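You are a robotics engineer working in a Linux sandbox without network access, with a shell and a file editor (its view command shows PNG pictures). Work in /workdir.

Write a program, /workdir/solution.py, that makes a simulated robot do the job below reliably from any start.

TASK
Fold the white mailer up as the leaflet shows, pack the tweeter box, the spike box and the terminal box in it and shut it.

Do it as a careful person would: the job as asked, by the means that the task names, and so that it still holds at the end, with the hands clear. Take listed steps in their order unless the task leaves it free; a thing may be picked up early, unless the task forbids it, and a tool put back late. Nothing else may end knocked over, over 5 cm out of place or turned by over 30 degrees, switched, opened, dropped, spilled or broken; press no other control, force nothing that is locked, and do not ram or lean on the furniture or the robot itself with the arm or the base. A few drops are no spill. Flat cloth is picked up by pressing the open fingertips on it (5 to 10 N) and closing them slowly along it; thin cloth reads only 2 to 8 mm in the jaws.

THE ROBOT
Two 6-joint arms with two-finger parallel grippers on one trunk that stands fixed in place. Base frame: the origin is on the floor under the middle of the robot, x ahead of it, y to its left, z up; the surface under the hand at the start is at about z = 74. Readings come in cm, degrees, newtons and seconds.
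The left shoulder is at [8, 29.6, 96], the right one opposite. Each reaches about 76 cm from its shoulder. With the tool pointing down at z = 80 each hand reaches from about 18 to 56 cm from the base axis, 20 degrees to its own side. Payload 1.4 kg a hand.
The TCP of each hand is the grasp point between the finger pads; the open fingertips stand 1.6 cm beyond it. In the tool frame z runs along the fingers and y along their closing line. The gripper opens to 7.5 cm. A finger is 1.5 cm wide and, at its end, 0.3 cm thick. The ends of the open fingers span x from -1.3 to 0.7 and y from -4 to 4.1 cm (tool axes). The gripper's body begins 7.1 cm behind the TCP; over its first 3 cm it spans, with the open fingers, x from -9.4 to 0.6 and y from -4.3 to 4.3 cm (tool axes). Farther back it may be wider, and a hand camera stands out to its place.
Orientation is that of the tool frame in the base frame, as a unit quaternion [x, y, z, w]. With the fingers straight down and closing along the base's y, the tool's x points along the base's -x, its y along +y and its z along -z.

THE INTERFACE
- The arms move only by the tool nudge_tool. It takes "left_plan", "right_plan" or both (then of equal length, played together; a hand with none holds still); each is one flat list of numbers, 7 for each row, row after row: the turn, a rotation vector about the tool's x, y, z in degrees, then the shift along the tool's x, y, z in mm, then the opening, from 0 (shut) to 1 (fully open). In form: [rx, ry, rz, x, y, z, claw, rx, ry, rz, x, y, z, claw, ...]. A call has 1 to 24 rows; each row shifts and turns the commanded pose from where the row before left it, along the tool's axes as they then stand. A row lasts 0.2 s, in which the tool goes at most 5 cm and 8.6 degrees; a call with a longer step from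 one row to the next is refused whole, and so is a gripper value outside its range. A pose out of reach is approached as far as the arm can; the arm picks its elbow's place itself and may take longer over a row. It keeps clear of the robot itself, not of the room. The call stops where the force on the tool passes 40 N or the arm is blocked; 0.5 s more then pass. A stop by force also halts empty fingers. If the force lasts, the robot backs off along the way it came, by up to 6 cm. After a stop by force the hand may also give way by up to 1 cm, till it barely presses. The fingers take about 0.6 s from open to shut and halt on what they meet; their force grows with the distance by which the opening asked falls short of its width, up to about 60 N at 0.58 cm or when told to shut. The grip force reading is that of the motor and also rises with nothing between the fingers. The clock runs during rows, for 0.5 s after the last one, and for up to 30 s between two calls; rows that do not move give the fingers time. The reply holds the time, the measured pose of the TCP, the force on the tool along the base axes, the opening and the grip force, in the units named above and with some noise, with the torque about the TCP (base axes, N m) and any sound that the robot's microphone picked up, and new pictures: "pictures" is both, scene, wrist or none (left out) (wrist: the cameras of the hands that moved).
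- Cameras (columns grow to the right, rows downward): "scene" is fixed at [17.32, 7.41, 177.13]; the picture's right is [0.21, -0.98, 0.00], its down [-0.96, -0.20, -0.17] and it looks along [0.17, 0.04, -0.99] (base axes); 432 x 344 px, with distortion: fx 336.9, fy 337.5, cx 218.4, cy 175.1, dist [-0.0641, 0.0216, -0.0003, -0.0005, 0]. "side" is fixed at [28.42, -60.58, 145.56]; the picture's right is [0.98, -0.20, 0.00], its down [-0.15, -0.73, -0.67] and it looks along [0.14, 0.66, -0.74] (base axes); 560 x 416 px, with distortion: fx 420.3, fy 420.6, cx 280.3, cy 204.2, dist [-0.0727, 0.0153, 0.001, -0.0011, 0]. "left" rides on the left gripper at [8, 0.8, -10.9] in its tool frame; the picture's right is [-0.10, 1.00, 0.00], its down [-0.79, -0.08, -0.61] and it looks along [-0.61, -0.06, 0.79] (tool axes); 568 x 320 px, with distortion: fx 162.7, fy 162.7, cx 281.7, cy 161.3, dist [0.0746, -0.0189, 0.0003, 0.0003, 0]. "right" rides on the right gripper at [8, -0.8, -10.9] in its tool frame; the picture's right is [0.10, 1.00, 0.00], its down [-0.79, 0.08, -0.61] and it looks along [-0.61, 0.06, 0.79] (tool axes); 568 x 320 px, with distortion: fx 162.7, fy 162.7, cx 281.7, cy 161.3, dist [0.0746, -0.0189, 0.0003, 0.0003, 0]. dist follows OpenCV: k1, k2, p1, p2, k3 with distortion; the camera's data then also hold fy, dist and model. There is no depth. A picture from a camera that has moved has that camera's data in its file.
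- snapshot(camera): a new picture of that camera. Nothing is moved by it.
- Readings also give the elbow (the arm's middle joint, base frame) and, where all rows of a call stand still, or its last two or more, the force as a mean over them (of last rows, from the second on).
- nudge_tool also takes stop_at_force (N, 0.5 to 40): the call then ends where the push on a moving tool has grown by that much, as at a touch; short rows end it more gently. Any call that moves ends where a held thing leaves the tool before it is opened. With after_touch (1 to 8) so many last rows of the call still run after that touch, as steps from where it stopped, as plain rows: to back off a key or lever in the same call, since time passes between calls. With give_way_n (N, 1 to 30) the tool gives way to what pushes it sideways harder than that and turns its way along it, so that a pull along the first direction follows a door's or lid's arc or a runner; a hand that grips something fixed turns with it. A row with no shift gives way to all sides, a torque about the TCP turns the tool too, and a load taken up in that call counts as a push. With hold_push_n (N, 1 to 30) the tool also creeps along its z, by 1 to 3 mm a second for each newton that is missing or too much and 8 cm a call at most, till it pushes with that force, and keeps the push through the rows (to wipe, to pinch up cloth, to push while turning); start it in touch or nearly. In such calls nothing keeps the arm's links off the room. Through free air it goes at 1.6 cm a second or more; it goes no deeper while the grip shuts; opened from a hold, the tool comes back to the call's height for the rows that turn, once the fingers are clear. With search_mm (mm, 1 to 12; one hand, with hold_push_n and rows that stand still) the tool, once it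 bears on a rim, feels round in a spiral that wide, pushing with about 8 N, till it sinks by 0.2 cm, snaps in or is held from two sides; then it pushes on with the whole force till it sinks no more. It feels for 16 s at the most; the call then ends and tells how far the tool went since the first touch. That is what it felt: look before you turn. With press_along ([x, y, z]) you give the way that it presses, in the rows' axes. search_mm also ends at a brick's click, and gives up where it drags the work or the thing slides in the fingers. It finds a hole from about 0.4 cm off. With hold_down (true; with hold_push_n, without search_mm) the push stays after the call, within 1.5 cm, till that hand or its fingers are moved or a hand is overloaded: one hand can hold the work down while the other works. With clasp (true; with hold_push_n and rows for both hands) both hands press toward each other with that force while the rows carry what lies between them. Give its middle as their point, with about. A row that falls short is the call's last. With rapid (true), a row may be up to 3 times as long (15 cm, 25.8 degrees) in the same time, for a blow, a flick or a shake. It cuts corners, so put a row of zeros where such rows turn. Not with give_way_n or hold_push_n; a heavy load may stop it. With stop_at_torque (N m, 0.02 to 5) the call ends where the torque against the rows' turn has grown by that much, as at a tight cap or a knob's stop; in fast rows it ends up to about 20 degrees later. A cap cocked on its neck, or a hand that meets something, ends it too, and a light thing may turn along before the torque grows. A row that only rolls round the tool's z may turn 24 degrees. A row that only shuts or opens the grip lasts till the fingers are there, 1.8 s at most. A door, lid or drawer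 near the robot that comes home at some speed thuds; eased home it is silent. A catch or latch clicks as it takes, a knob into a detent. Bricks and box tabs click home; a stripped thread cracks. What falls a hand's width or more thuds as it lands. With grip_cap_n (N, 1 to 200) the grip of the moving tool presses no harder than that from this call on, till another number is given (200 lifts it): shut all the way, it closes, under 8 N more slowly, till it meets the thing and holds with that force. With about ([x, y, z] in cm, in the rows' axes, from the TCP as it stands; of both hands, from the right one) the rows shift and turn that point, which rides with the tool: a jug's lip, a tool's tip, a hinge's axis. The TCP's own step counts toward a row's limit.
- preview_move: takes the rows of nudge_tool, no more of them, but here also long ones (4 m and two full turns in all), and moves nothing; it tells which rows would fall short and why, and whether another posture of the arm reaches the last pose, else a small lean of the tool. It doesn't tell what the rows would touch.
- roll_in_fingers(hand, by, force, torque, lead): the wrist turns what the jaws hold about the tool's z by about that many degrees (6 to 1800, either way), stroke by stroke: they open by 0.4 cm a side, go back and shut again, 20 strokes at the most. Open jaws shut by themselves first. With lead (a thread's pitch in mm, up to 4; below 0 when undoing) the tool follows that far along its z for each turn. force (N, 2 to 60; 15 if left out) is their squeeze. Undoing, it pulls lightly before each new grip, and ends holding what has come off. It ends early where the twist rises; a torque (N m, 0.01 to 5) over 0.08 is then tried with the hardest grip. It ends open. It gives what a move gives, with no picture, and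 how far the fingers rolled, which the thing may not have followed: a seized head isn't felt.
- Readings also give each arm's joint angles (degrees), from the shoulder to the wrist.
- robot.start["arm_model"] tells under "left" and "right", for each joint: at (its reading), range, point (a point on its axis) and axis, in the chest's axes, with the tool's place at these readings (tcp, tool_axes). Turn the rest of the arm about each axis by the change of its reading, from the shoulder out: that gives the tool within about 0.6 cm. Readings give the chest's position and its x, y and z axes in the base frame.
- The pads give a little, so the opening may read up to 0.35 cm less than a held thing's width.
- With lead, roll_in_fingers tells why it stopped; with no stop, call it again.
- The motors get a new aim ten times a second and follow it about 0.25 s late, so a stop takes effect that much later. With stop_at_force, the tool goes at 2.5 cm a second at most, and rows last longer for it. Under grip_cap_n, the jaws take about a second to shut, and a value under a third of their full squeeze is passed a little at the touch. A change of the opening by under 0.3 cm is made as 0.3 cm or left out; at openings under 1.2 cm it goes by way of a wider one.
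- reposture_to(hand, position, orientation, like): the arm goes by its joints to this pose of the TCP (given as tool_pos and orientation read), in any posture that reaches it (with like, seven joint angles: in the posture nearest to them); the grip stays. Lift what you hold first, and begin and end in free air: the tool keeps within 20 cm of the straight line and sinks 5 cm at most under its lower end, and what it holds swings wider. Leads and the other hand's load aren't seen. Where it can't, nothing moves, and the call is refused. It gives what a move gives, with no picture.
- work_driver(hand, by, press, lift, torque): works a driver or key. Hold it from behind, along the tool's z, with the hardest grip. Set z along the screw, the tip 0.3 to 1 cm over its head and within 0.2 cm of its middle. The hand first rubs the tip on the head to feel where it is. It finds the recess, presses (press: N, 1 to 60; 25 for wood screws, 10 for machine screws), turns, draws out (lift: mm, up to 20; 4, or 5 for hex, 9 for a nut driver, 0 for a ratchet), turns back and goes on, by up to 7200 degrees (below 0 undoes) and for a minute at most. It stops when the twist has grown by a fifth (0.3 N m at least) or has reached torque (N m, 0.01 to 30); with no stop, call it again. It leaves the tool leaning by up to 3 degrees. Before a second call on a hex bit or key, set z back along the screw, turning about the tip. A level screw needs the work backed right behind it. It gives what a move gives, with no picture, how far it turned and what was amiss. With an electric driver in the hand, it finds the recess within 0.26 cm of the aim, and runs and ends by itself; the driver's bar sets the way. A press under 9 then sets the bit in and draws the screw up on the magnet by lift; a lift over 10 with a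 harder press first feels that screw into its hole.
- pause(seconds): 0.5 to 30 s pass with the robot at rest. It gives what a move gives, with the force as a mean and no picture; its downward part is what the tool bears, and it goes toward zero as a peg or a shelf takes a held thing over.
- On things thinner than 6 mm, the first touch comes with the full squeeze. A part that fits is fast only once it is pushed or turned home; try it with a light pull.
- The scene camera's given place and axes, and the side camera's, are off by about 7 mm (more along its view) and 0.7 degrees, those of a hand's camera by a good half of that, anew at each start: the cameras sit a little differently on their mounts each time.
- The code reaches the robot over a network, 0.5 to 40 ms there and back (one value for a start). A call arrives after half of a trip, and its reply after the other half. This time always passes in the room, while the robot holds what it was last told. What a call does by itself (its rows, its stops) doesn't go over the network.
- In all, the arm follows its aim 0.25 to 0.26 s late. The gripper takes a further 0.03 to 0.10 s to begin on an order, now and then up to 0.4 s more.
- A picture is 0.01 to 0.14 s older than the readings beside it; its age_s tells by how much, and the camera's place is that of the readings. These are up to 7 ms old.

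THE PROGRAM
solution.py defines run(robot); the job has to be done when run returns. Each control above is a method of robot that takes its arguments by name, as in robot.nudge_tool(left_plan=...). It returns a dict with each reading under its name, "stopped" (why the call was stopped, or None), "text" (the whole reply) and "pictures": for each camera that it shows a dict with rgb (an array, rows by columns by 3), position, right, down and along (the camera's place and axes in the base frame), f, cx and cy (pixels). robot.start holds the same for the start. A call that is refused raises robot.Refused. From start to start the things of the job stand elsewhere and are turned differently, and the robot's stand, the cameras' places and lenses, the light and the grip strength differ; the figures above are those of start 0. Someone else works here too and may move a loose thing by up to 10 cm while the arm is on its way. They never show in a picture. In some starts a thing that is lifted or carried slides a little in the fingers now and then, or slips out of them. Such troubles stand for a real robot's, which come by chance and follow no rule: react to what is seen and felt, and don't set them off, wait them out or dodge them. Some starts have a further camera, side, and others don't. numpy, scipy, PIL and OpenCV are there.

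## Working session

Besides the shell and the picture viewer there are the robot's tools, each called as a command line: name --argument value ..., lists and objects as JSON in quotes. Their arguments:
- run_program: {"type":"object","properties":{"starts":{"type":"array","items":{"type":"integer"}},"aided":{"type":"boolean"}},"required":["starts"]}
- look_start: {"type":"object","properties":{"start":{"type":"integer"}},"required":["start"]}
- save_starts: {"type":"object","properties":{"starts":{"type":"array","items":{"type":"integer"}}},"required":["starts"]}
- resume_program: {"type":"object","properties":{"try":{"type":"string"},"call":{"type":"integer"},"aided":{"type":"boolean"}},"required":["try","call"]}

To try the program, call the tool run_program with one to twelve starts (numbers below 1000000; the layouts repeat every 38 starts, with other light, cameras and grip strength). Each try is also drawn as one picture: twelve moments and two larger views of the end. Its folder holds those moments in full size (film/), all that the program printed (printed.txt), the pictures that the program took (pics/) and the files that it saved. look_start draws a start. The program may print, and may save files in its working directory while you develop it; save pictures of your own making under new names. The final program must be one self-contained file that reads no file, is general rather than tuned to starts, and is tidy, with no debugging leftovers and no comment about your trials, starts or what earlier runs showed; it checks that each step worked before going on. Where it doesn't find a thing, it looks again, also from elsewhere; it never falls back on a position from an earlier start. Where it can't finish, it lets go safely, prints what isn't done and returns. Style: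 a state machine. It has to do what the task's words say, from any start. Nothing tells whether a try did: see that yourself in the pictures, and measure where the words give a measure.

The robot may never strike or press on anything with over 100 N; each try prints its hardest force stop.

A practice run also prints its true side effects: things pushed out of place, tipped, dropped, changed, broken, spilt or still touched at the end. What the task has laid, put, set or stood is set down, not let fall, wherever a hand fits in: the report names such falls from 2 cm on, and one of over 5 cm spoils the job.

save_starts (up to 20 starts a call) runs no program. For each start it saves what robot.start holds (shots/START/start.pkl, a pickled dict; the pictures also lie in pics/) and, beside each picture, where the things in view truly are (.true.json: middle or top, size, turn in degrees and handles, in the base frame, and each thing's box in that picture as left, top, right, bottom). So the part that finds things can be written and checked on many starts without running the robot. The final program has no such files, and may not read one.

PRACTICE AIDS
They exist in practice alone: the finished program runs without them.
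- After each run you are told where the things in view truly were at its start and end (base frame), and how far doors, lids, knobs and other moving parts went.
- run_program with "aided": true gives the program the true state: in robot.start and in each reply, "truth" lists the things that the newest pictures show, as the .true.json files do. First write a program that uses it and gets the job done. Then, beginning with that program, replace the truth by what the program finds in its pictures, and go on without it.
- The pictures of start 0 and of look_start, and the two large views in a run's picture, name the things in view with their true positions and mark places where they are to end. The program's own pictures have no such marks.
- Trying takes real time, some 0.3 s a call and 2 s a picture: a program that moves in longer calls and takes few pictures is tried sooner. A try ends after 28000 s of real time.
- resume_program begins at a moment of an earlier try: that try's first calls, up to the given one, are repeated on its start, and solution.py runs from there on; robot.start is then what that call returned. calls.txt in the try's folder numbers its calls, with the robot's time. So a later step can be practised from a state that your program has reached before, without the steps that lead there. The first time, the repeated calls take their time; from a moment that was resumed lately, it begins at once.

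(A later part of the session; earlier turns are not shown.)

View /workdir/tmp/m0.png

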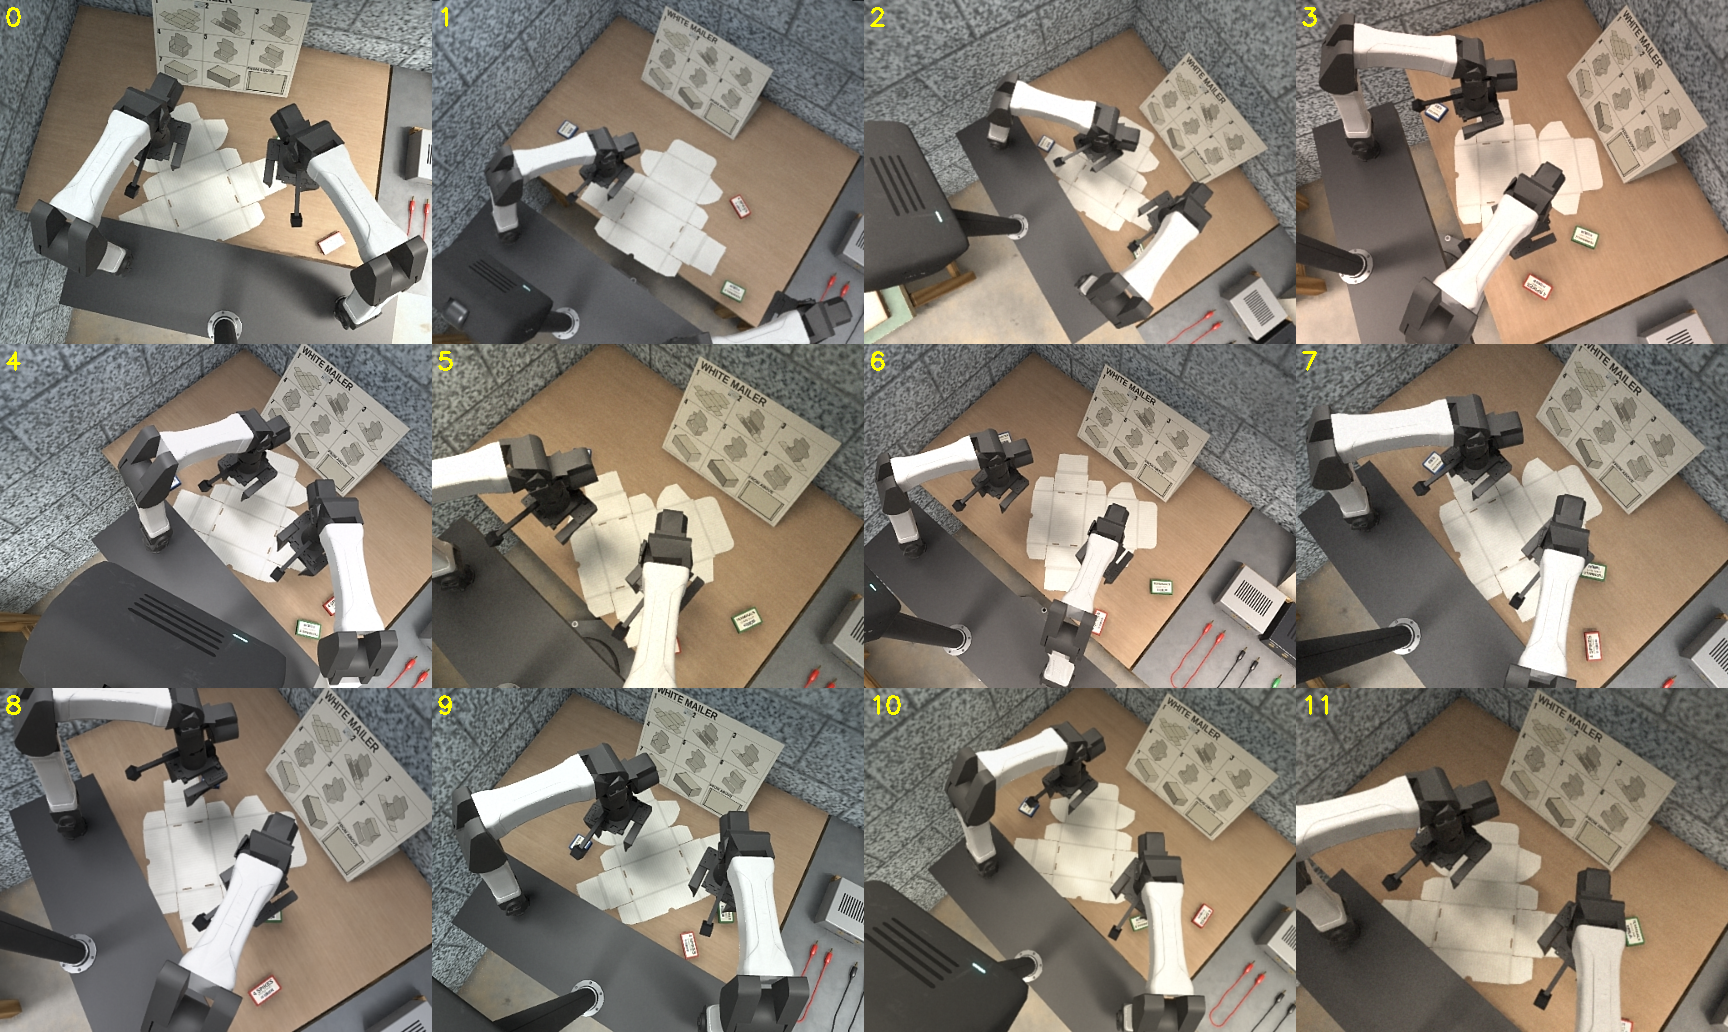

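View /workdir/tmp/m12.png

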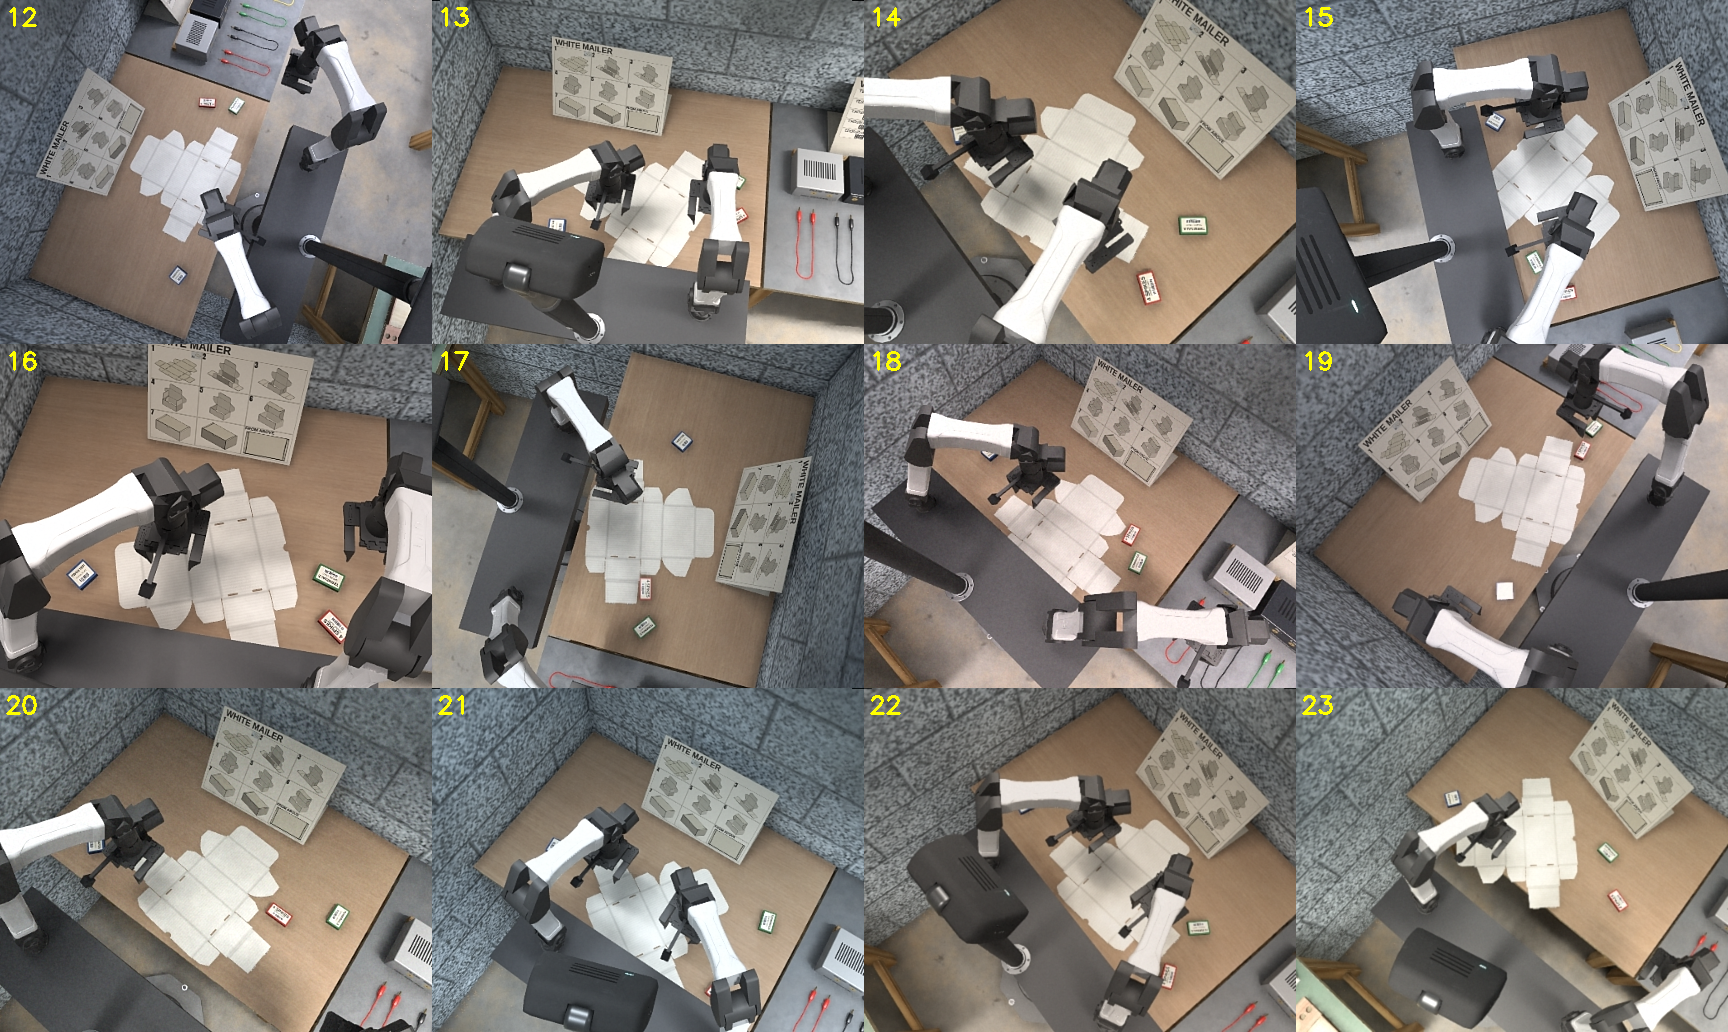

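View /workdir/tmp/m24.png

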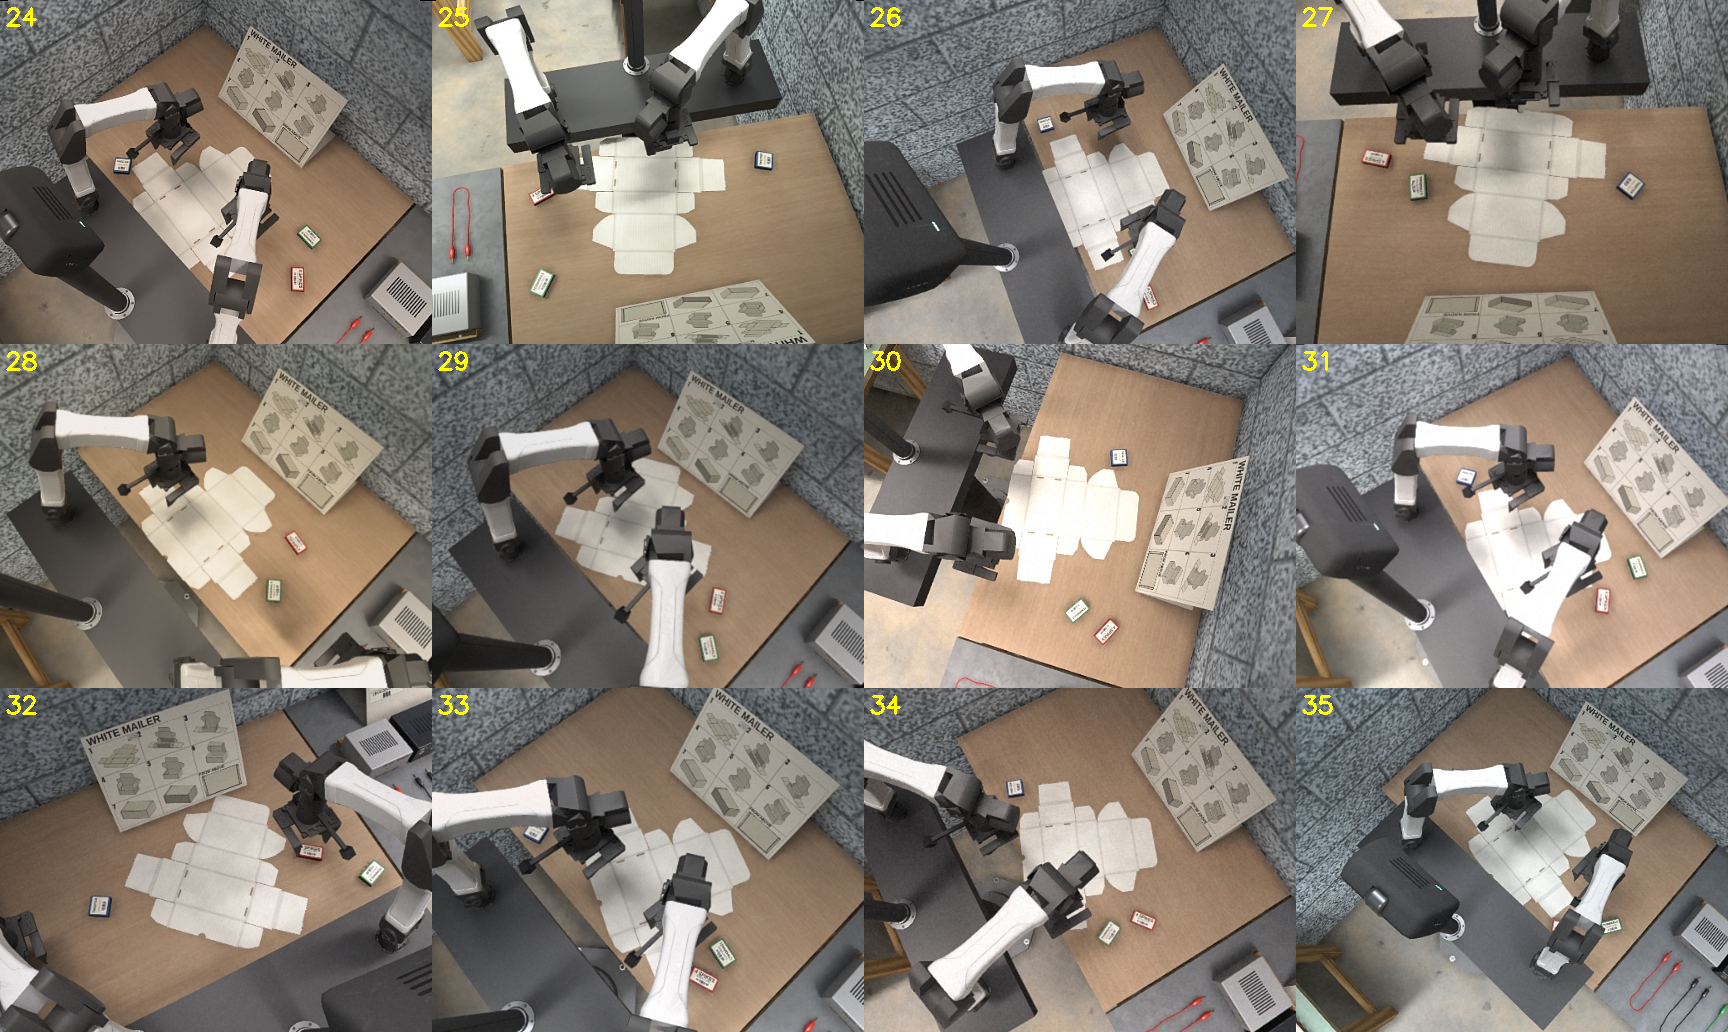

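```bash
cd /workdir; cat > tl.py <<'E'
import json,os,pickle,numpy as np,cv2
def truth(i):
    T={}
    for c in ['scene','side','left','right']:
        p=f'/workdir/shots/{i}/pics/000_{c}.true.json'
        if os.path.exists(p):
            for t in json.load(open(p))['things']: T[t['name']]=t
    return T
def start(i): return pickle.load(open(f'/workdir/shots/{i}/start.pkl','rb'))
E
python3 -c "
from tl import *
from collections import defaultdict
D=defaultdict(list)
for i in range(38):
    T=truth(i); m=T['white mailer']; c=np.array(m['centre']); 
    a=np.radians(m['yaw'])
    R=np.array([[np.cos(a),np.sin(a),0],[-np.sin(a),np.cos(a),0],[0,0,1]])
    for n,t in T.items():
        if n.startswith('white mailer '):
            for k in ['centre','pivot','top']:
                if k in t: D[n,k].append(R@(np.array(t[k])-c))
            if 'handles' in t: D[n,'handle'].append(R@(np.array(t['handles'][0])-c))
            if 'axis' in t: D[n,'axis'].append(R@np.array(t['axis'])); D[n,'so'].append(np.array(t['shut_open']))
for k in sorted(D): print(k,len(D[k]),np.round(np.mean(D[k],0),2),np.round(np.std(D[k],0),2))
print({n for i in range(38) for n in truth(i)})
for i in range(38):
    s=start(i); print(i,s['left_tool_pos'],s['right_tool_pos'],s['left_orientation'],s['right_orientation'],s['chest position'], s['arm_model']['left']['point'][0])
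"
```

```text
('white mailer back wall', 'axis') 35 [1. 0. 0.] [0.   0.01 0.  ]
('white mailer back wall', 'centre') 35 [0.   9.57 0.  ] [0.06 0.05 0.  ]
('white mailer back wall', 'pivot') 35 [0.01 5.91 0.  ] [0.05 0.04 0.  ]
('white mailer back wall', 'so') 35 [90.  0.] [0. 0.]
('white mailer front wall', 'axis') 32 [-1.  0.  0.] [0.   0.01 0.  ]
('white mailer front wall', 'centre') 32 [ 0.01 -9.52  0.  ] [0.05 0.04 0.  ]
('white mailer front wall', 'pivot') 32 [ 0.  -5.9  0. ] [0.04 0.05 0.  ]
('white mailer front wall', 'so') 32 [90.  0.] [0. 0.]
('white mailer inside', 'top') 38 [0.   0.39 0.2 ] [0.03 0.04 0.  ]
('white mailer left back ear', 'axis') 26 [-0.  1.  0.] [0.01 0.   0.  ]
('white mailer left back ear', 'centre') 26 [-12.64   9.41   0.  ] [0.07 0.07 0.  ]
('white mailer left back ear', 'handle') 26 [-14.69   9.01   0.  ] [0.07 0.1  0.  ]
('white mailer left back ear', 'pivot') 26 [-9.99  9.61  0.  ] [0.07 0.07 0.  ]
('white mailer left back ear', 'so') 26 [90.  0.] [0. 0.]
('white mailer left front ear', 'axis') 35 [0. 1. 0.] [0.01 0.   0.  ]
('white mailer left front ear', 'centre') 35 [-12.63  -9.42   0.  ] [0.06 0.08 0.  ]
('white mailer left front ear', 'handle') 35 [-14.68  -9.03   0.  ] [0.06 0.1  0.  ]
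('white mailer left front ear', 'pivot') 35 [-9.99 -9.62  0.  ] [0.06 0.08 0.  ]
('white mailer left front ear', 'so') 35 [90.  0.] [0. 0.]
('white mailer left inner wall', 'axis') 24 [0. 1. 0.] [0.01 0.   0.  ]
('white mailer left inner wall', 'centre') 24 [-2.19e+01 -1.00e-02  0.00e+00] [0.03 0.12 0.  ]
('white mailer left inner wall', 'handle') 24 [-24.73  -0.     0.  ] [0.04 0.13 0.  ]
('white mailer left inner wall', 'pivot') 24 [-18.3  -0.    0. ] [0.04 0.11 0.  ]
('white mailer left inner wall', 'so') 24 [90.  0.] [0. 0.]
('white mailer left lid wing', 'axis') 11 [-0.  1.  0.] [0.01 0.   0.  ]
('white mailer left lid wing', 'centre') 11 [-11.96  18.91   0.  ] [0.08 0.06 0.  ]
('white mailer left lid wing', 'handle') 11 [-14.84  20.02   0.  ] [0.08 0.08 0.  ]
('white mailer left lid wing', 'pivot') 11 [-9.24 18.77  0.  ] [0.09 0.06 0.  ]
('white mailer left lid wing', 'so') 11 [90.  0.] [0. 0.]
('white mailer left outer wall', 'axis') 34 [-0.  1.  0.] [0.01 0.   0.  ]
('white mailer left outer wall', 'centre') 34 [-1.399e+01 -1.000e-02  0.000e+00] [0.04 0.09 0.  ]
('white mailer left outer wall', 'pivot') 34 [-1.032e+01 -1.000e-02  0.000e+00] [0.03 0.07 0.  ]
('white mailer left outer wall', 'so') 34 [90.  0.] [0. 0.]
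('white mailer left wall top', 'axis') 33 [-0.  1.  0.] [0.01 0.   0.  ]
('white mailer left wall top', 'centre') 33 [-17.98  -0.02   0.  ] [0.04 0.11 0.  ]
('white mailer left wall top', 'pivot') 33 [-1.762e+01 -1.000e-02  0.000e+00] [0.03 0.11 0.  ]
('white mailer left wall top', 'so') 33 [90.  0.] [0. 0.]
('white mailer lid', 'axis') 14 [1. 0. 0.] [0. 0. 0.]
('white mailer lid', 'centre') 14 [ 0.02 18.96  0.  ] [0.08 0.05 0.  ]
('white mailer lid', 'pivot') 14 [ 0.02 13.22  0.  ] [0.06 0.03 0.  ]
('white mailer lid', 'so') 14 [90.  0.] [0. 0.]
('white mailer right back ear', 'axis') 24 [ 0. -1.  0.] [0.01 0.   0.  ]
('white mailer right back ear', 'centre') 24 [12.65  9.43  0.  ] [0.05 0.08 0.  ]
('white mailer right back ear', 'handle') 24 [14.68  9.04  0.  ] [0.06 0.1  0.  ]
('white mailer right back ear', 'pivot') 24 [9.99 9.65 0.  ] [0.07 0.06 0.  ]
('white mailer right back ear', 'so') 24 [90.  0.] [0. 0.]
('white mailer right front ear', 'axis') 29 [-0. -1.  0.] [0.01 0.   0.  ]
('white mailer right front ear', 'centre') 29 [12.65 -9.43  0.  ] [0.07 0.07 0.  ]
('white mailer right front ear', 'handle') 29 [14.69 -9.04  0.  ] [0.06 0.08 0.  ]
('white mailer right front ear', 'pivot') 29 [ 9.98 -9.64  0.  ] [0.07 0.06 0.  ]
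('white mailer right front ear', 'so') 29 [90.  0.] [0. 0.]
('white mailer right inner wall', 'axis') 26 [ 0. -1.  0.] [0.01 0.   0.  ]
('white mailer right inner wall', 'centre') 26 [21.92  0.    0.  ] [0.03 0.13 0.  ]
('white mailer right inner wall', 'handle') 26 [ 2.475e+01 -1.000e-02  0.000e+00] [0.04 0.15 0.  ]
('white mailer right inner wall', 'pivot') 26 [ 1.832e+01 -1.000e-02  0.000e+00] [0.04 0.1  0.  ]
('white mailer right inner wall', 'so') 26 [90.  0.] [0. 0.]
('white mailer right lid wing', 'axis') 17 [ 0. -1.  0.] [0.01 0.   0.  ]
('white mailer right lid wing', 'centre') 17 [11.93 18.94  0.  ] [0.09 0.05 0.  ]
('white mailer right lid wing', 'handle') 17 [14.79 20.04  0.  ] [0.11 0.06 0.  ]
('white mailer right lid wing', 'pivot') 17 [ 9.2  18.78  0.  ] [0.1  0.05 0.  ]
('white mailer right lid wing', 'so') 17 [90.  0.] [0. 0.]
('white mailer right outer wall', 'axis') 28 [-0. -1.  0.] [0.01 0.   0.  ]
('white mailer right outer wall', 'centre') 28 [14.02  0.    0.  ] [0.04 0.08 0.  ]
('white mailer right outer wall', 'pivot') 28 [10.34 -0.02  0.  ] [0.04 0.07 0.  ]
('white mailer right outer wall', 'so') 28 [90.  0.] [0. 0.]
('white mailer right wall top', 'axis') 28 [-0. -1.  0.] [0.01 0.   0.  ]
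('white mailer right wall top', 'centre') 28 [ 1.799e+01 -1.000e-02  0.000e+00] [0.04 0.1  0.  ]
('white mailer right wall top', 'pivot') 28 [ 1.764e+01 -1.000e-02  0.000e+00] [0.02 0.1  0.  ]
('white mailer right wall top', 'so') 28 [90.  0.] [0. 0.]
('white mailer tuck flap', 'axis') 7 [1. 0. 0.] [0. 0. 0.]
('white mailer tuck flap', 'centre') 7 [1.000e-02 2.799e+01 0.000e+00] [0.11 0.04 0.  ]
('white mailer tuck flap', 'handle') 7 [2.000e-02 3.048e+01 0.000e+00] [0.11 0.03 0.  ]
('white mailer tuck flap', 'pivot') 7 [2.000e-02 2.466e+01 0.000e+00] [0.11 0.03 0.  ]
('white mailer tuck flap', 'so') 7 [90.  0.] [0. 0.]
{'white mailer left outer wall', 'white mailer', 'red plug', 'white mailer front wall', 'test amplifier', 'white mailer lid', 'white mailer left lid wing', 'white mailer left wall top', 'white mailer left inner wall', 'white mailer right lid wing', 'red lead', 'terminal box', 'spike box', 'tweeter box', 'white mailer right wall top', 'white mailer left back ear', 'white mailer right front ear', 'white mailer right inner wall', 'white mailer inside', 'white mailer tuck flap', 'white mailer left front ear', 'white mailer right outer wall', 'white mailer back wall', 'white mailer right back ear'}
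0 [31.57, 23.95, 97.32] [32.65, -7.2, 95.23] [-0.001, 1.0, 0.003, 0.003] [-0.003, 1.0, -0.002, 0.004] [-0.02, 0.01, 96.0] [6.0, 30.0, -4.09]
1 [30.92, 12.51, 95.22] [24.46, -47.84, 102.36] [0.0, 1.0, -0.006, 0.003] [0.002, 1.0, -0.004, 0.0] [0.0, -0.01, 95.97] [6.0, 30.0, -4.09]
2 [26.89, 4.24, 98.56] [32.12, -22.86, 97.93] [0.002, 1.0, -0.006, 0.0] [0.0, 1.0, 0.004, 0.001] [0.01, 0.0, 96.03] [6.0, 30.0, -4.09]
3 [32.74, 22.37, 95.22] [32.37, -8.2, 95.24] [-0.002, 1.0, 0.003, 0.003] [-0.002, 1.0, 0.0, 0.003] [0.01, -0.0, 96.01] [6.0, 30.0, -4.09]
4 [30.96, 24.64, 95.18] [27.12, 1.26, 97.75] [0.0, 1.0, 0.003, 0.002] [-0.003, 1.0, 0.005, -0.002] [0.01, 0.02, 95.99] [6.0, 30.0, -4.09]
5 [28.99, 16.67, 99.32] [32.22, -8.96, 95.25] [0.002, 1.0, 0.003, 0.002] [-0.002, 1.0, 0.0, 0.005] [-0.01, 0.01, 96.01] [6.0, 30.0, -4.09]
6 [30.27, 14.47, 101.72] [34.72, -18.71, 95.3] [0.001, 1.0, -0.001, 0.006] [0.0, 1.0, 0.004, 0.001] [-0.01, -0.03, 96.0] [6.0, 30.0, -4.09]
7 [29.84, 14.93, 99.18] [31.29, -11.34, 95.19] [0.0, 1.0, -0.005, 0.001] [-0.001, 1.0, 0.002, -0.002] [0.01, 0.01, 96.01] [6.0, 30.0, -4.09]
8 [33.28, 21.32, 95.17] [31.9, -10.05, 95.2] [0.001, 1.0, 0.003, 0.001] [-0.002, 1.0, -0.003, 0.003] [0.0, -0.01, 96.0] [6.0, 30.0, -4.09]
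9 [31.09, 12.57, 100.41] [30.09, -14.4, 97.94] [0.0, 1.0, 0.002, 0.003] [0.0, 1.0, 0.004, 0.0] [-0.0, -0.0, 96.0] [6.0, 30.0, -4.09]
10 [34.42, 26.01, 95.18] [25.87, -8.52, 99.04] [-0.001, 1.0, -0.003, 0.003] [0.0, 1.0, 0.005, 0.0] [0.0, -0.02, 96.0] [6.0, 30.0, -4.09]
11 [28.33, 17.55, 99.63] [30.81, -12.49, 95.33] [0.0, 1.0, -0.005, 0.0] [0.0, 1.0, 0.004, -0.002] [-0.01, -0.01, 95.98] [6.0, 30.0, -4.09]
12 [27.34, 1.95, 97.44] [19.92, -51.77, 101.82] [0.001, 1.0, -0.002, 0.004] [0.003, 1.0, -0.005, -0.001] [-0.0, 0.02, 96.0] [6.0, 30.0, -4.09]
13 [27.38, -0.27, 95.48] [27.7, -28.26, 97.8] [0.001, 1.0, -0.003, 0.004] [0.002, 1.0, -0.003, 0.002] [0.02, 0.0, 96.0] [6.0, 30.0, -4.09]
14 [32.1, 9.72, 95.24] [36.11, -15.76, 95.24] [0.0, 1.0, 0.002, 0.004] [-0.001, 1.0, 0.004, 0.0] [0.01, 0.0, 96.0] [6.0, 30.0, -4.09]
15 [28.33, 27.43, 102.57] [27.0, -3.95, 97.34] [0.0, 1.0, -0.002, 0.0] [-0.001, 1.0, -0.001, 0.001] [0.0, -0.01, 96.01] [6.0, 30.0, -4.09]
16 [27.34, 1.96, 98.69] [35.54, -37.1, 95.27] [0.002, 1.0, -0.003, 0.005] [-0.004, 1.0, -0.003, -0.002] [-0.01, -0.01, 96.0] [6.0, 30.0, -4.09]
17 [25.52, 9.9, 102.01] [32.61, -52.45, 95.36] [0.002, 1.0, 0.0, 0.003] [0.002, 1.0, -0.007, 0.002] [-0.02, -0.01, 96.01] [6.0, 30.0, -4.09]
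18 [27.22, 0.9, 95.34] [25.77, -58.73, 95.28] [0.002, 1.0, -0.007, 0.0] [0.002, 1.0, -0.007, -0.002] [-0.0, -0.0, 96.0] [6.0, 30.0, -4.09]
19 [30.97, 36.59, 95.07] [37.59, -33.63, 95.22] [-0.001, 1.0, 0.004, -0.006] [-0.005, 1.0, 0.004, 0.003] [-0.01, -0.0, 96.01] [6.0, 30.0, -4.09]
20 [34.69, 18.98, 95.2] [26.42, -46.62, 95.09] [0.001, 1.0, 0.003, 0.002] [0.002, 1.0, -0.005, -0.004] [0.01, -0.01, 96.0] [6.0, 30.0, -4.09]
21 [29.16, 26.43, 98.96] [27.14, -1.57, 95.21] [-0.001, 1.0, -0.003, -0.004] [-0.002, 1.0, 0.001, -0.002] [0.01, 0.03, 95.99] [6.0, 30.0, -4.09]
22 [30.49, 13.28, 100.27] [29.74, -15.19, 100.02] [0.002, 1.0, -0.002, -0.001] [-0.003, 1.0, -0.003, 0.002] [-0.0, 0.01, 95.99] [6.0, 30.0, -4.09]
23 [30.26, 25.3, 95.24] [29.73, -40.74, 95.12] [-0.001, 1.0, -0.003, 0.002] [0.002, 1.0, -0.005, -0.001] [0.0, 0.01, 96.01] [6.0, 30.0, -4.09]
24 [32.3, 22.32, 97.51] [32.09, -8.83, 95.23] [0.0, 1.0, -0.003, -0.004] [-0.001, 1.0, 0.004, 0.0] [-0.0, -0.02, 96.01] [6.0, 30.0, -4.09]
25 [27.21, 2.74, 98.02] [31.86, -23.3, 98.07] [0.002, 1.0, -0.001, 0.004] [0.0, 1.0, -0.002, 0.001] [-0.0, -0.0, 95.98] [6.0, 30.0, -4.09]
26 [37.19, 25.57, 95.22] [31.48, -10.81, 95.24] [0.0, 1.0, -0.002, -0.007] [-0.002, 1.0, 0.003, 0.0] [-0.01, -0.01, 95.99] [6.0, 30.0, -4.09]
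27 [25.66, 9.12, 101.58] [31.32, -11.67, 98.04] [0.001, 1.0, -0.004, -0.001] [-0.003, 1.0, 0.0, 0.004] [0.01, -0.01, 96.0] [6.0, 30.0, -4.09]
28 [31.84, 10.01, 95.26] [31.56, -53.89, 95.3] [0.001, 1.0, -0.006, 0.002] [0.002, 1.0, -0.007, 0.001] [-0.01, -0.0, 96.02] [6.0, 30.0, -4.09]
29 [34.47, 19.05, 95.22] [25.61, -9.26, 101.76] [0.0, 1.0, -0.003, -0.001] [-0.002, 1.0, 0.004, -0.001] [0.01, 0.0, 95.99] [6.0, 30.0, -4.09]
30 [26.23, 7.01, 97.9] [32.45, -22.37, 99.78] [0.003, 1.0, -0.004, -0.002] [0.001, 1.0, 0.004, -0.001] [0.0, 0.01, 95.98] [6.0, 30.0, -4.09]
31 [30.9, 12.83, 100.85] [30.57, -13.48, 101.1] [0.001, 1.0, 0.002, 0.003] [-0.002, 1.0, -0.001, 0.003] [-0.02, -0.01, 96.01] [6.0, 30.0, -4.09]
32 [35.63, 47.87, 95.23] [33.11, -21.69, 95.3] [-0.002, 1.0, 0.007, 0.002] [0.001, 1.0, 0.0, 0.003] [0.0, -0.01, 96.01] [6.0, 30.0, -4.09]
33 [29.35, 15.93, 99.33] [32.26, -8.29, 95.28] [0.002, 1.0, 0.003, 0.001] [-0.002, 1.0, 0.006, 0.002] [0.0, 0.01, 96.0] [6.0, 30.0, -4.09]
34 [27.21, 3.26, 97.46] [32.57, -22.22, 101.32] [0.002, 1.0, 0.0, 0.004] [-0.001, 1.0, 0.004, 0.001] [-0.0, -0.0, 96.01] [6.0, 30.0, -4.09]
35 [31.82, 9.61, 95.37] [32.62, -22.31, 95.34] [0.003, 1.0, -0.004, -0.001] [0.0, 1.0, 0.006, 0.005] [-0.0, -0.01, 96.0] [6.0, 30.0, -4.09]
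36 [25.98, 7.86, 101.14] [33.25, -21.48, 99.08] [0.0, 1.0, 0.003, -0.004] [-0.001, 1.0, -0.002, 0.003] [0.01, 0.0, 96.0] [6.0, 30.0, -4.09]
37 [29.26, 16.2, 101.22] [30.79, -12.72, 98.02] [-0.001, 1.0, 0.002, -0.001] [-0.001, 1.0, 0.004, 0.001] [-0.01, -0.01, 95.99] [6.0, 30.0, -4.09]
```

```bash
cd /workdir; pip list 2>/dev/null | head -30; which gcc g++ cc; python3 -c "
from tl import *
# rectified top view of blank, averaged over starts, to get its outline
def proj(p,P):
    R=np.array([p['right'],p['down'],p['along']]); X=(P-np.array(p['position']))@R.T
    x=X[...,0]/X[...,2]; y=X[...,1]/X[...,2]; k1,k2,p1,p2,k3=p['dist']; r2=x*x+y*y; f=1+k1*r2+k2*r2*r2+k3*r2**3
    return np.stack([p['f']*(x*f+2*p1*x*y+p2*(r2+2*x*x))+p['cx'],p['fy']*(y*f+p1*(r2+2*y*y)+2*p2*x*y)+p['cy']],-1)
out=[]
for i,cam in [(12,'side'),(27,'scene')]:
    s=start(i); m=truth(i)['white mailer']; a=np.radians(m['yaw']); 
    u,v=np.meshgrid(np.arange(-28,28,1/15),np.arange(34,-16,-1/15))
    P=np.stack([m['centre'][0]+u*np.cos(a)-v*np.sin(a),m['centre'][1]+u*np.sin(a)+v*np.cos(a),u*0+74.3],-1)
    p=s['pictures'][cam]; q=proj(p,P).astype(np.float32)
    out.append(cv2.remap(p['rgb'][...,::-1],q[...,0],q[...,1],cv2.INTER_CUBIC))
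cv2.imwrite('tmp/a.png',np.hstack(out))
"
```

```text
which: no gcc in (/usr/local/sbin:/usr/local/bin:/usr/sbin:/usr/bin:/sbin:/bin)
which: no g++ in (/usr/local/sbin:/usr/local/bin:/usr/sbin:/usr/bin:/sbin:/bin)
which: no cc in (/usr/local/sbin:/usr/local/bin:/usr/sbin:/usr/bin:/sbin:/bin)
```

View /workdir/tmp/a.png

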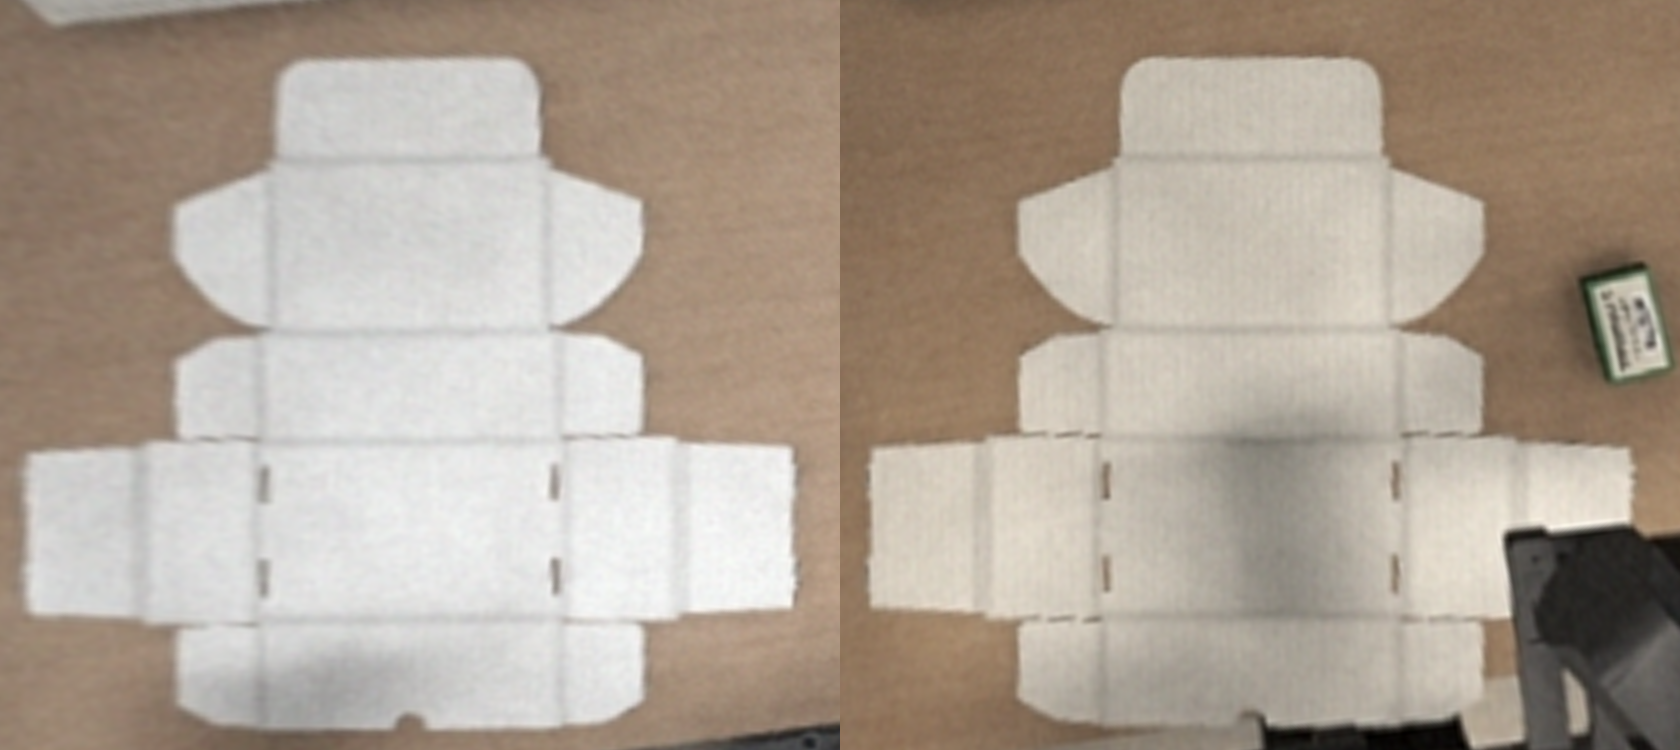

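```bash
cd /workdir; cat > solution.py <<'E'
import numpy as np, os, sys, pickle, time
from scipy.spatial.transform import Rotation as Rot
def pose(r,h): return np.array(r[h+'_tool_pos']), Rot.from_quat(r[h+'_orientation']).as_matrix()
def rows(p0,R0,p1,R1,g,n):
    out=[];p,R=p0,R0
    rv=Rot.from_matrix(R0.T@R1).as_rotvec()
    for k in range(1,n+1):
        pk=p0+(p1-p0)*k/n; Rk=R0@Rot.from_rotvec(rv*k/n).as_matrix()
        out+=list(np.degrees(Rot.from_matrix(R.T@Rk).as_rotvec()))+list(10*R.T@(pk-p))+[g]
        p,R=pk,Rk
    return [float(x) for x in out]
def run(robot):
    print(os.getcwd(), os.listdir('.'), [x for x in dir(robot) if not x.startswith('_')])
    r=robot.start
    def show(r,tag):
        print(tag,r['time_s'],r['stopped'],r['right_tool_pos'],r['right_orientation'],r['right_force'],r['right_joint angles'])
    show(r,'start')
    for k in range(3):
        r=robot.nudge_tool(right_plan=[0,0,0,0,0,0,1]*2); show(r,'still')
    print(r['text'])
    for k in range(2):
        r=robot.nudge_tool(right_plan=[0,0,0,0,-20,0,1]*5); show(r,'y-')
        r=robot.nudge_tool(right_plan=[0,0,0,0,20,0,1]*5); show(r,'y+')
    for k in range(2):
        r=robot.nudge_tool(right_plan=[0,0,0,0,0,-20,1]*3); show(r,'up')
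        r=robot.nudge_tool(right_plan=[0,0,0,0,0,20,1]*3); show(r,'down')
    for k in range(6):
        r=robot.nudge_tool(right_plan=[0,0,0,0,0,-2,1]); show(r,'up2mm')
    for k in range(6):
        r=robot.nudge_tool(right_plan=[0,0,0,0,0,2,1]); show(r,'dn2mm')
    r=robot.nudge_tool(right_plan=[0,8,0,40,0,0,1]); show(r,'turn+shift')
    r=robot.nudge_tool(right_plan=[0,-8,0,0,0,0,1]); show(r,'turnback')
    r=robot.nudge_tool(right_plan=[0,0,0,-40,0,0,1]); show(r,'shiftback')
    pv=robot.preview_move(right_plan=[0,0,0,-400,0,0,1]); print(pv)
    p,R=pose(r,'right')
    R1=Rot.from_euler('y',-45,degrees=True).as_matrix()@R
    r=robot.nudge_tool(right_plan=rows(p,R,np.array([52,-3,90.]),R1,1,12),pictures='both'); show(r,'leaf')
    print(r['text'])
    p,R=pose(r,'right')
    R1=Rot.from_euler('z',180,degrees=True).as_matrix()@R
E
```

```text
(no output)
```

run_program --starts '[0]'

```text
start 0: the program ran to its end; ended at 27 s after 28 calls; force stops 0; side effects: none; picture: runs/003_start0/film.png
truly, at the start (base frame, cm): white mailer middle [26.9, 12.8, 74.1], turned -57.0 degrees; tweeter box middle [37.5, 42.6, 74.9], turned -129.0 degrees; white mailer inside top [27.3, 13.0, 74.3], turned -57.0 degrees; spike box middle [22.4, -27.4, 74.8], turned 129.0 degrees; terminal box middle [48.7, -8.6, 74.8], turned -101.0 degrees; white mailer right inner wall middle [39.0, -5.5, 74.1], turned to 0.0 degrees (shut 90.0, open 0.0); white mailer right wall top middle [36.9, -2.2, 74.1], turned to 0.0 degrees (shut 90.0, open 0.0); white mailer right front ear middle [26.1, -3.0, 74.1], turned to -0.0 degrees (shut 90.0, open 0.0); white mailer right outer wall middle [34.7, 1.1, 74.1], turned to -0.0 degrees (shut 90.0, open 0.0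); white mailer left back ear middle [27.8, 28.5, 74.1], turned to 0.0 degrees (shut 90.0, open 0.0); white mailer back wall middle [34.9, 18.0, 74.1], turned to -0.0 degrees (shut 90.0, open 0.0); white mailer left lid wing middle [36.2, 33.1, 74.1], turned to 0.0 degrees (shut 90.0, open 0.0); white mailer lid middle [42.8, 23.2, 74.1], turned to -0.0 degrees (shut 90.0, open 0.0); white mailer left outer wall middle [19.2, 24.4, 74.1], turned to -0.0 degrees (shut 90.0, open 0.0); white mailer right back ear middle [41.8, 7.4, 74.1], turned to 0.0 degrees (shut 90.0, open 0.0); white mailer left wall top middle [17.0, 27.8, 74.1], turned to 0.0 degrees (shut 90.0, open 0.0)
truly, at the end (base frame, cm): white mailer middle [26.9, 12.8, 74.1], turned -57.0 degrees; tweeter box middle [37.5, 42.6, 74.9], turned -129.0 degrees; white mailer inside top [27.3, 13.0, 74.3], turned -57.0 degrees; spike box middle [22.4, -27.4, 74.8], turned 129.0 degrees; terminal box middle [48.7, -8.6, 74.8], turned -101.0 degrees; white mailer right inner wall middle [39.0, -5.5, 74.1], turned to 0.0 degrees (shut 90.0, open 0.0); white mailer right back ear middle [41.8, 7.4, 74.1], turned to 0.0 degrees (shut 90.0, open 0.0); white mailer right wall top middle [36.9, -2.2, 74.1], turned to 0.0 degrees (shut 90.0, open 0.0); white mailer right lid wing middle [49.3, 13.2, 74.1], turned to 0.0 degrees (shut 90.0, open 0.0); white mailer left back ear middle [27.8, 28.5, 74.1], turned to 0.0 degrees (shut 90.0, open 0.0); white mailer right outer wall middle [34.7, 1.1, 74.1], turned to -0.0 degrees (shut 90.0, open 0.0); white mailer back wall middle [34.9, 18.0, 74.1], turned to -0.0 degrees (shut 90.0, open 0.0); white mailer left lid wing middle [36.2, 33.1, 74.1], turned to 0.0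 degrees (shut 90.0, open 0.0); white mailer lid middle [42.8, 23.2, 74.1], turned to -0.0 degrees (shut 90.0, open 0.0); white mailer left outer wall middle [19.2, 24.4, 74.1], turned to -0.0 degrees (shut 90.0, open 0.0); white mailer left wall top middle [17.0, 27.8, 74.1], turned to 0.0 degrees (shut 90.0, open 0.0)
truly, parts that move: white mailer right inner wall turns from 90 (shut) to 0 (open) degrees: 0 at the start, 0 to 0 on the way, 0 at the end; white mailer right wall top turns from 90 (shut) to 0 (open) degrees: 0 at the start, 0 to 0 on the way, 0 at the end; white mailer right front ear turns from 90 (shut) to 0 (open) degrees: -0 at the start, -0 to -0 on the way, -0 at the end; white mailer right outer wall turns from 90 (shut) to 0 (open) degrees: -0 at the start, -0 to -0 on the way, -0 at the end; white mailer left back ear turns from 90 (shut) to 0 (open) degrees: 0 at the start, 0 to 0 on the way, 0 at the end; white mailer back wall turns from 90 (shut) to 0 (open) degrees: -0 at the start, -0 to -0 on the way, -0 at the end; white mailer left lid wing turns from 90 (shut) to 0 (open) degrees: 0 at the start, 0 to 0 on the way, 0 at the end; white mailer lid turns from 90 (shut) to 0 (open) degrees: -0 at the start, -0 to -0 on the way, -0 at the end
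 95.47] [-0.003, 1.0, -0.005, -0.002] [-0.7, -0.6, -1.1] [36.5, 25.3, 0.0, 79.3, 75.8, 90.4, 36.2]
dn2mm 18.2 None [32.58, -7.27, 95.51] [-0.003, 1.0, -0.003, 0.001] [0.2, -0.1, 0.0] [36.5, 25.3, 0.0, 79.2, 75.6, 90.4, 36.2]
dn2mm 19.0 None [32.65, -7.24, 95.47] [-0.003, 1.0, -0.003, 0.002] [1.4, 0.2, 0.9] [36.4, 25.3, 0.0, 79.2, 75.4, 90.4, 36.1]
dn2mm 19.7 None [32.66, -7.22, 95.3] [-0.003, 1.0, -0.003, 0.002] [1.5, 1.1, 1.0] [36.4, 25.3, 0.0, 79.6, 75.0, 90.4, 36.2]
dn2mm 20.4 None [32.69, -7.19, 95.18] [-0.003, 1.0, -0.002, 0.002] [1.1, 0.5, 0.2] [36.5, 25.3, 0.0, 79.9, 74.6, 90.4, 36.2]
dn2mm 21.1 None [32.72, -7.22, 94.95] [-0.003, 1.0, -0.002, 0.004] [0.7, 0.9, 0.4] [36.4, 25.3, 0.0, 80.5, 74.1, 90.4, 36.2]
dn2mm 21.8 None [32.72, -7.17, 94.79] [-0.003, 1.0, -0.001, 0.005] [0.4, 1.0, 0.1] [36.4, 25.3, 0.0, 80.8, 73.6, 90.4, 36.2]
turn+shift 22.6 None [28.85, -7.23, 94.43] [-0.005, 0.998, -0.004, -0.064] [2.4, 2.0, 1.0] [38.0, 24.4, 0.0, 84.6, 77.0, 85.9, 37.2]
turnback 23.4 None [28.71, -7.16, 94.66] [-0.001, 1.0, 0.001, 0.001] [2.6, 1.6, -0.1] [40.1, 18.3, 0.0, 90.9, 70.7, 90.0, 40.0]
shiftback 24.1 None [32.33, -6.98, 94.98] [0.001, 1.0, 0.005, 0.006] [-2.5, -0.3, 0.1] [36.8, 24.2, 0.0, 81.9, 73.0, 90.0, 36.9]
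{'stopped': None, 'text': 'right hand would fall short: row 1 (row 1: joint 4 at its end (1 is at the shoulder); short by 30.5 cm and 0.0 degrees; no clear posture reaches the last pose from here)', 'right hand would fall short': 'row 1 (row 1: joint 4 at its end (1 is at the shoulder); short by 30.5 cm and 0.0 degrees; no clear posture reaches the last pose from here)', 'pictures': {}}
leaf 27.1 None [52.07, -3.08, 90.4] [-0.004, 0.922, 0.007, 0.388] [-2.4, -1.1, 0.9] [35.6, 34.1, 0.0, 85.9, 19.7, 113.9, 26.3]
time_s: 27.1
left_tool_pos: [31.57, 23.96, 97.32]
left_orientation: [-0.002, 1.0, 0.003, 0.003]
left_force: [0.5, 0.2, -0.8]
left_torque: [0.02, -0.02, 0.01]
left_opening: 7.5
left_grasp_force: 0.1
left_joint angles: [11.6, 7.1, 0.0, 98.5, 74.1, 90.5, 11.8]
left_elbow: [11.1, 28.9, 122.2]
right_tool_pos: [52.07, -3.08, 90.4]
right_orientation: [-0.004, 0.922, 0.007, 0.388]
right_force: [-2.4, -1.1, 0.9]
right_torque: [0.0, 0.02, 0.02]
right_opening: 7.5
right_grasp_force: 0.0
right_joint angles: [35.6, 34.1, 0.0, 85.9, 19.7, 113.9, 26.3]
right_elbow: [19.7, -20.21, 117.87]
right joints allow a turn about the tool's z of: [90.0, -150.0]
chest position: [-0.02, 0.01, 96.0]
chest axes: [[1.0, 0.0, 0.0], [0.0, 1.0, 0.0], [0.0, 0.0, 1.0]]
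```

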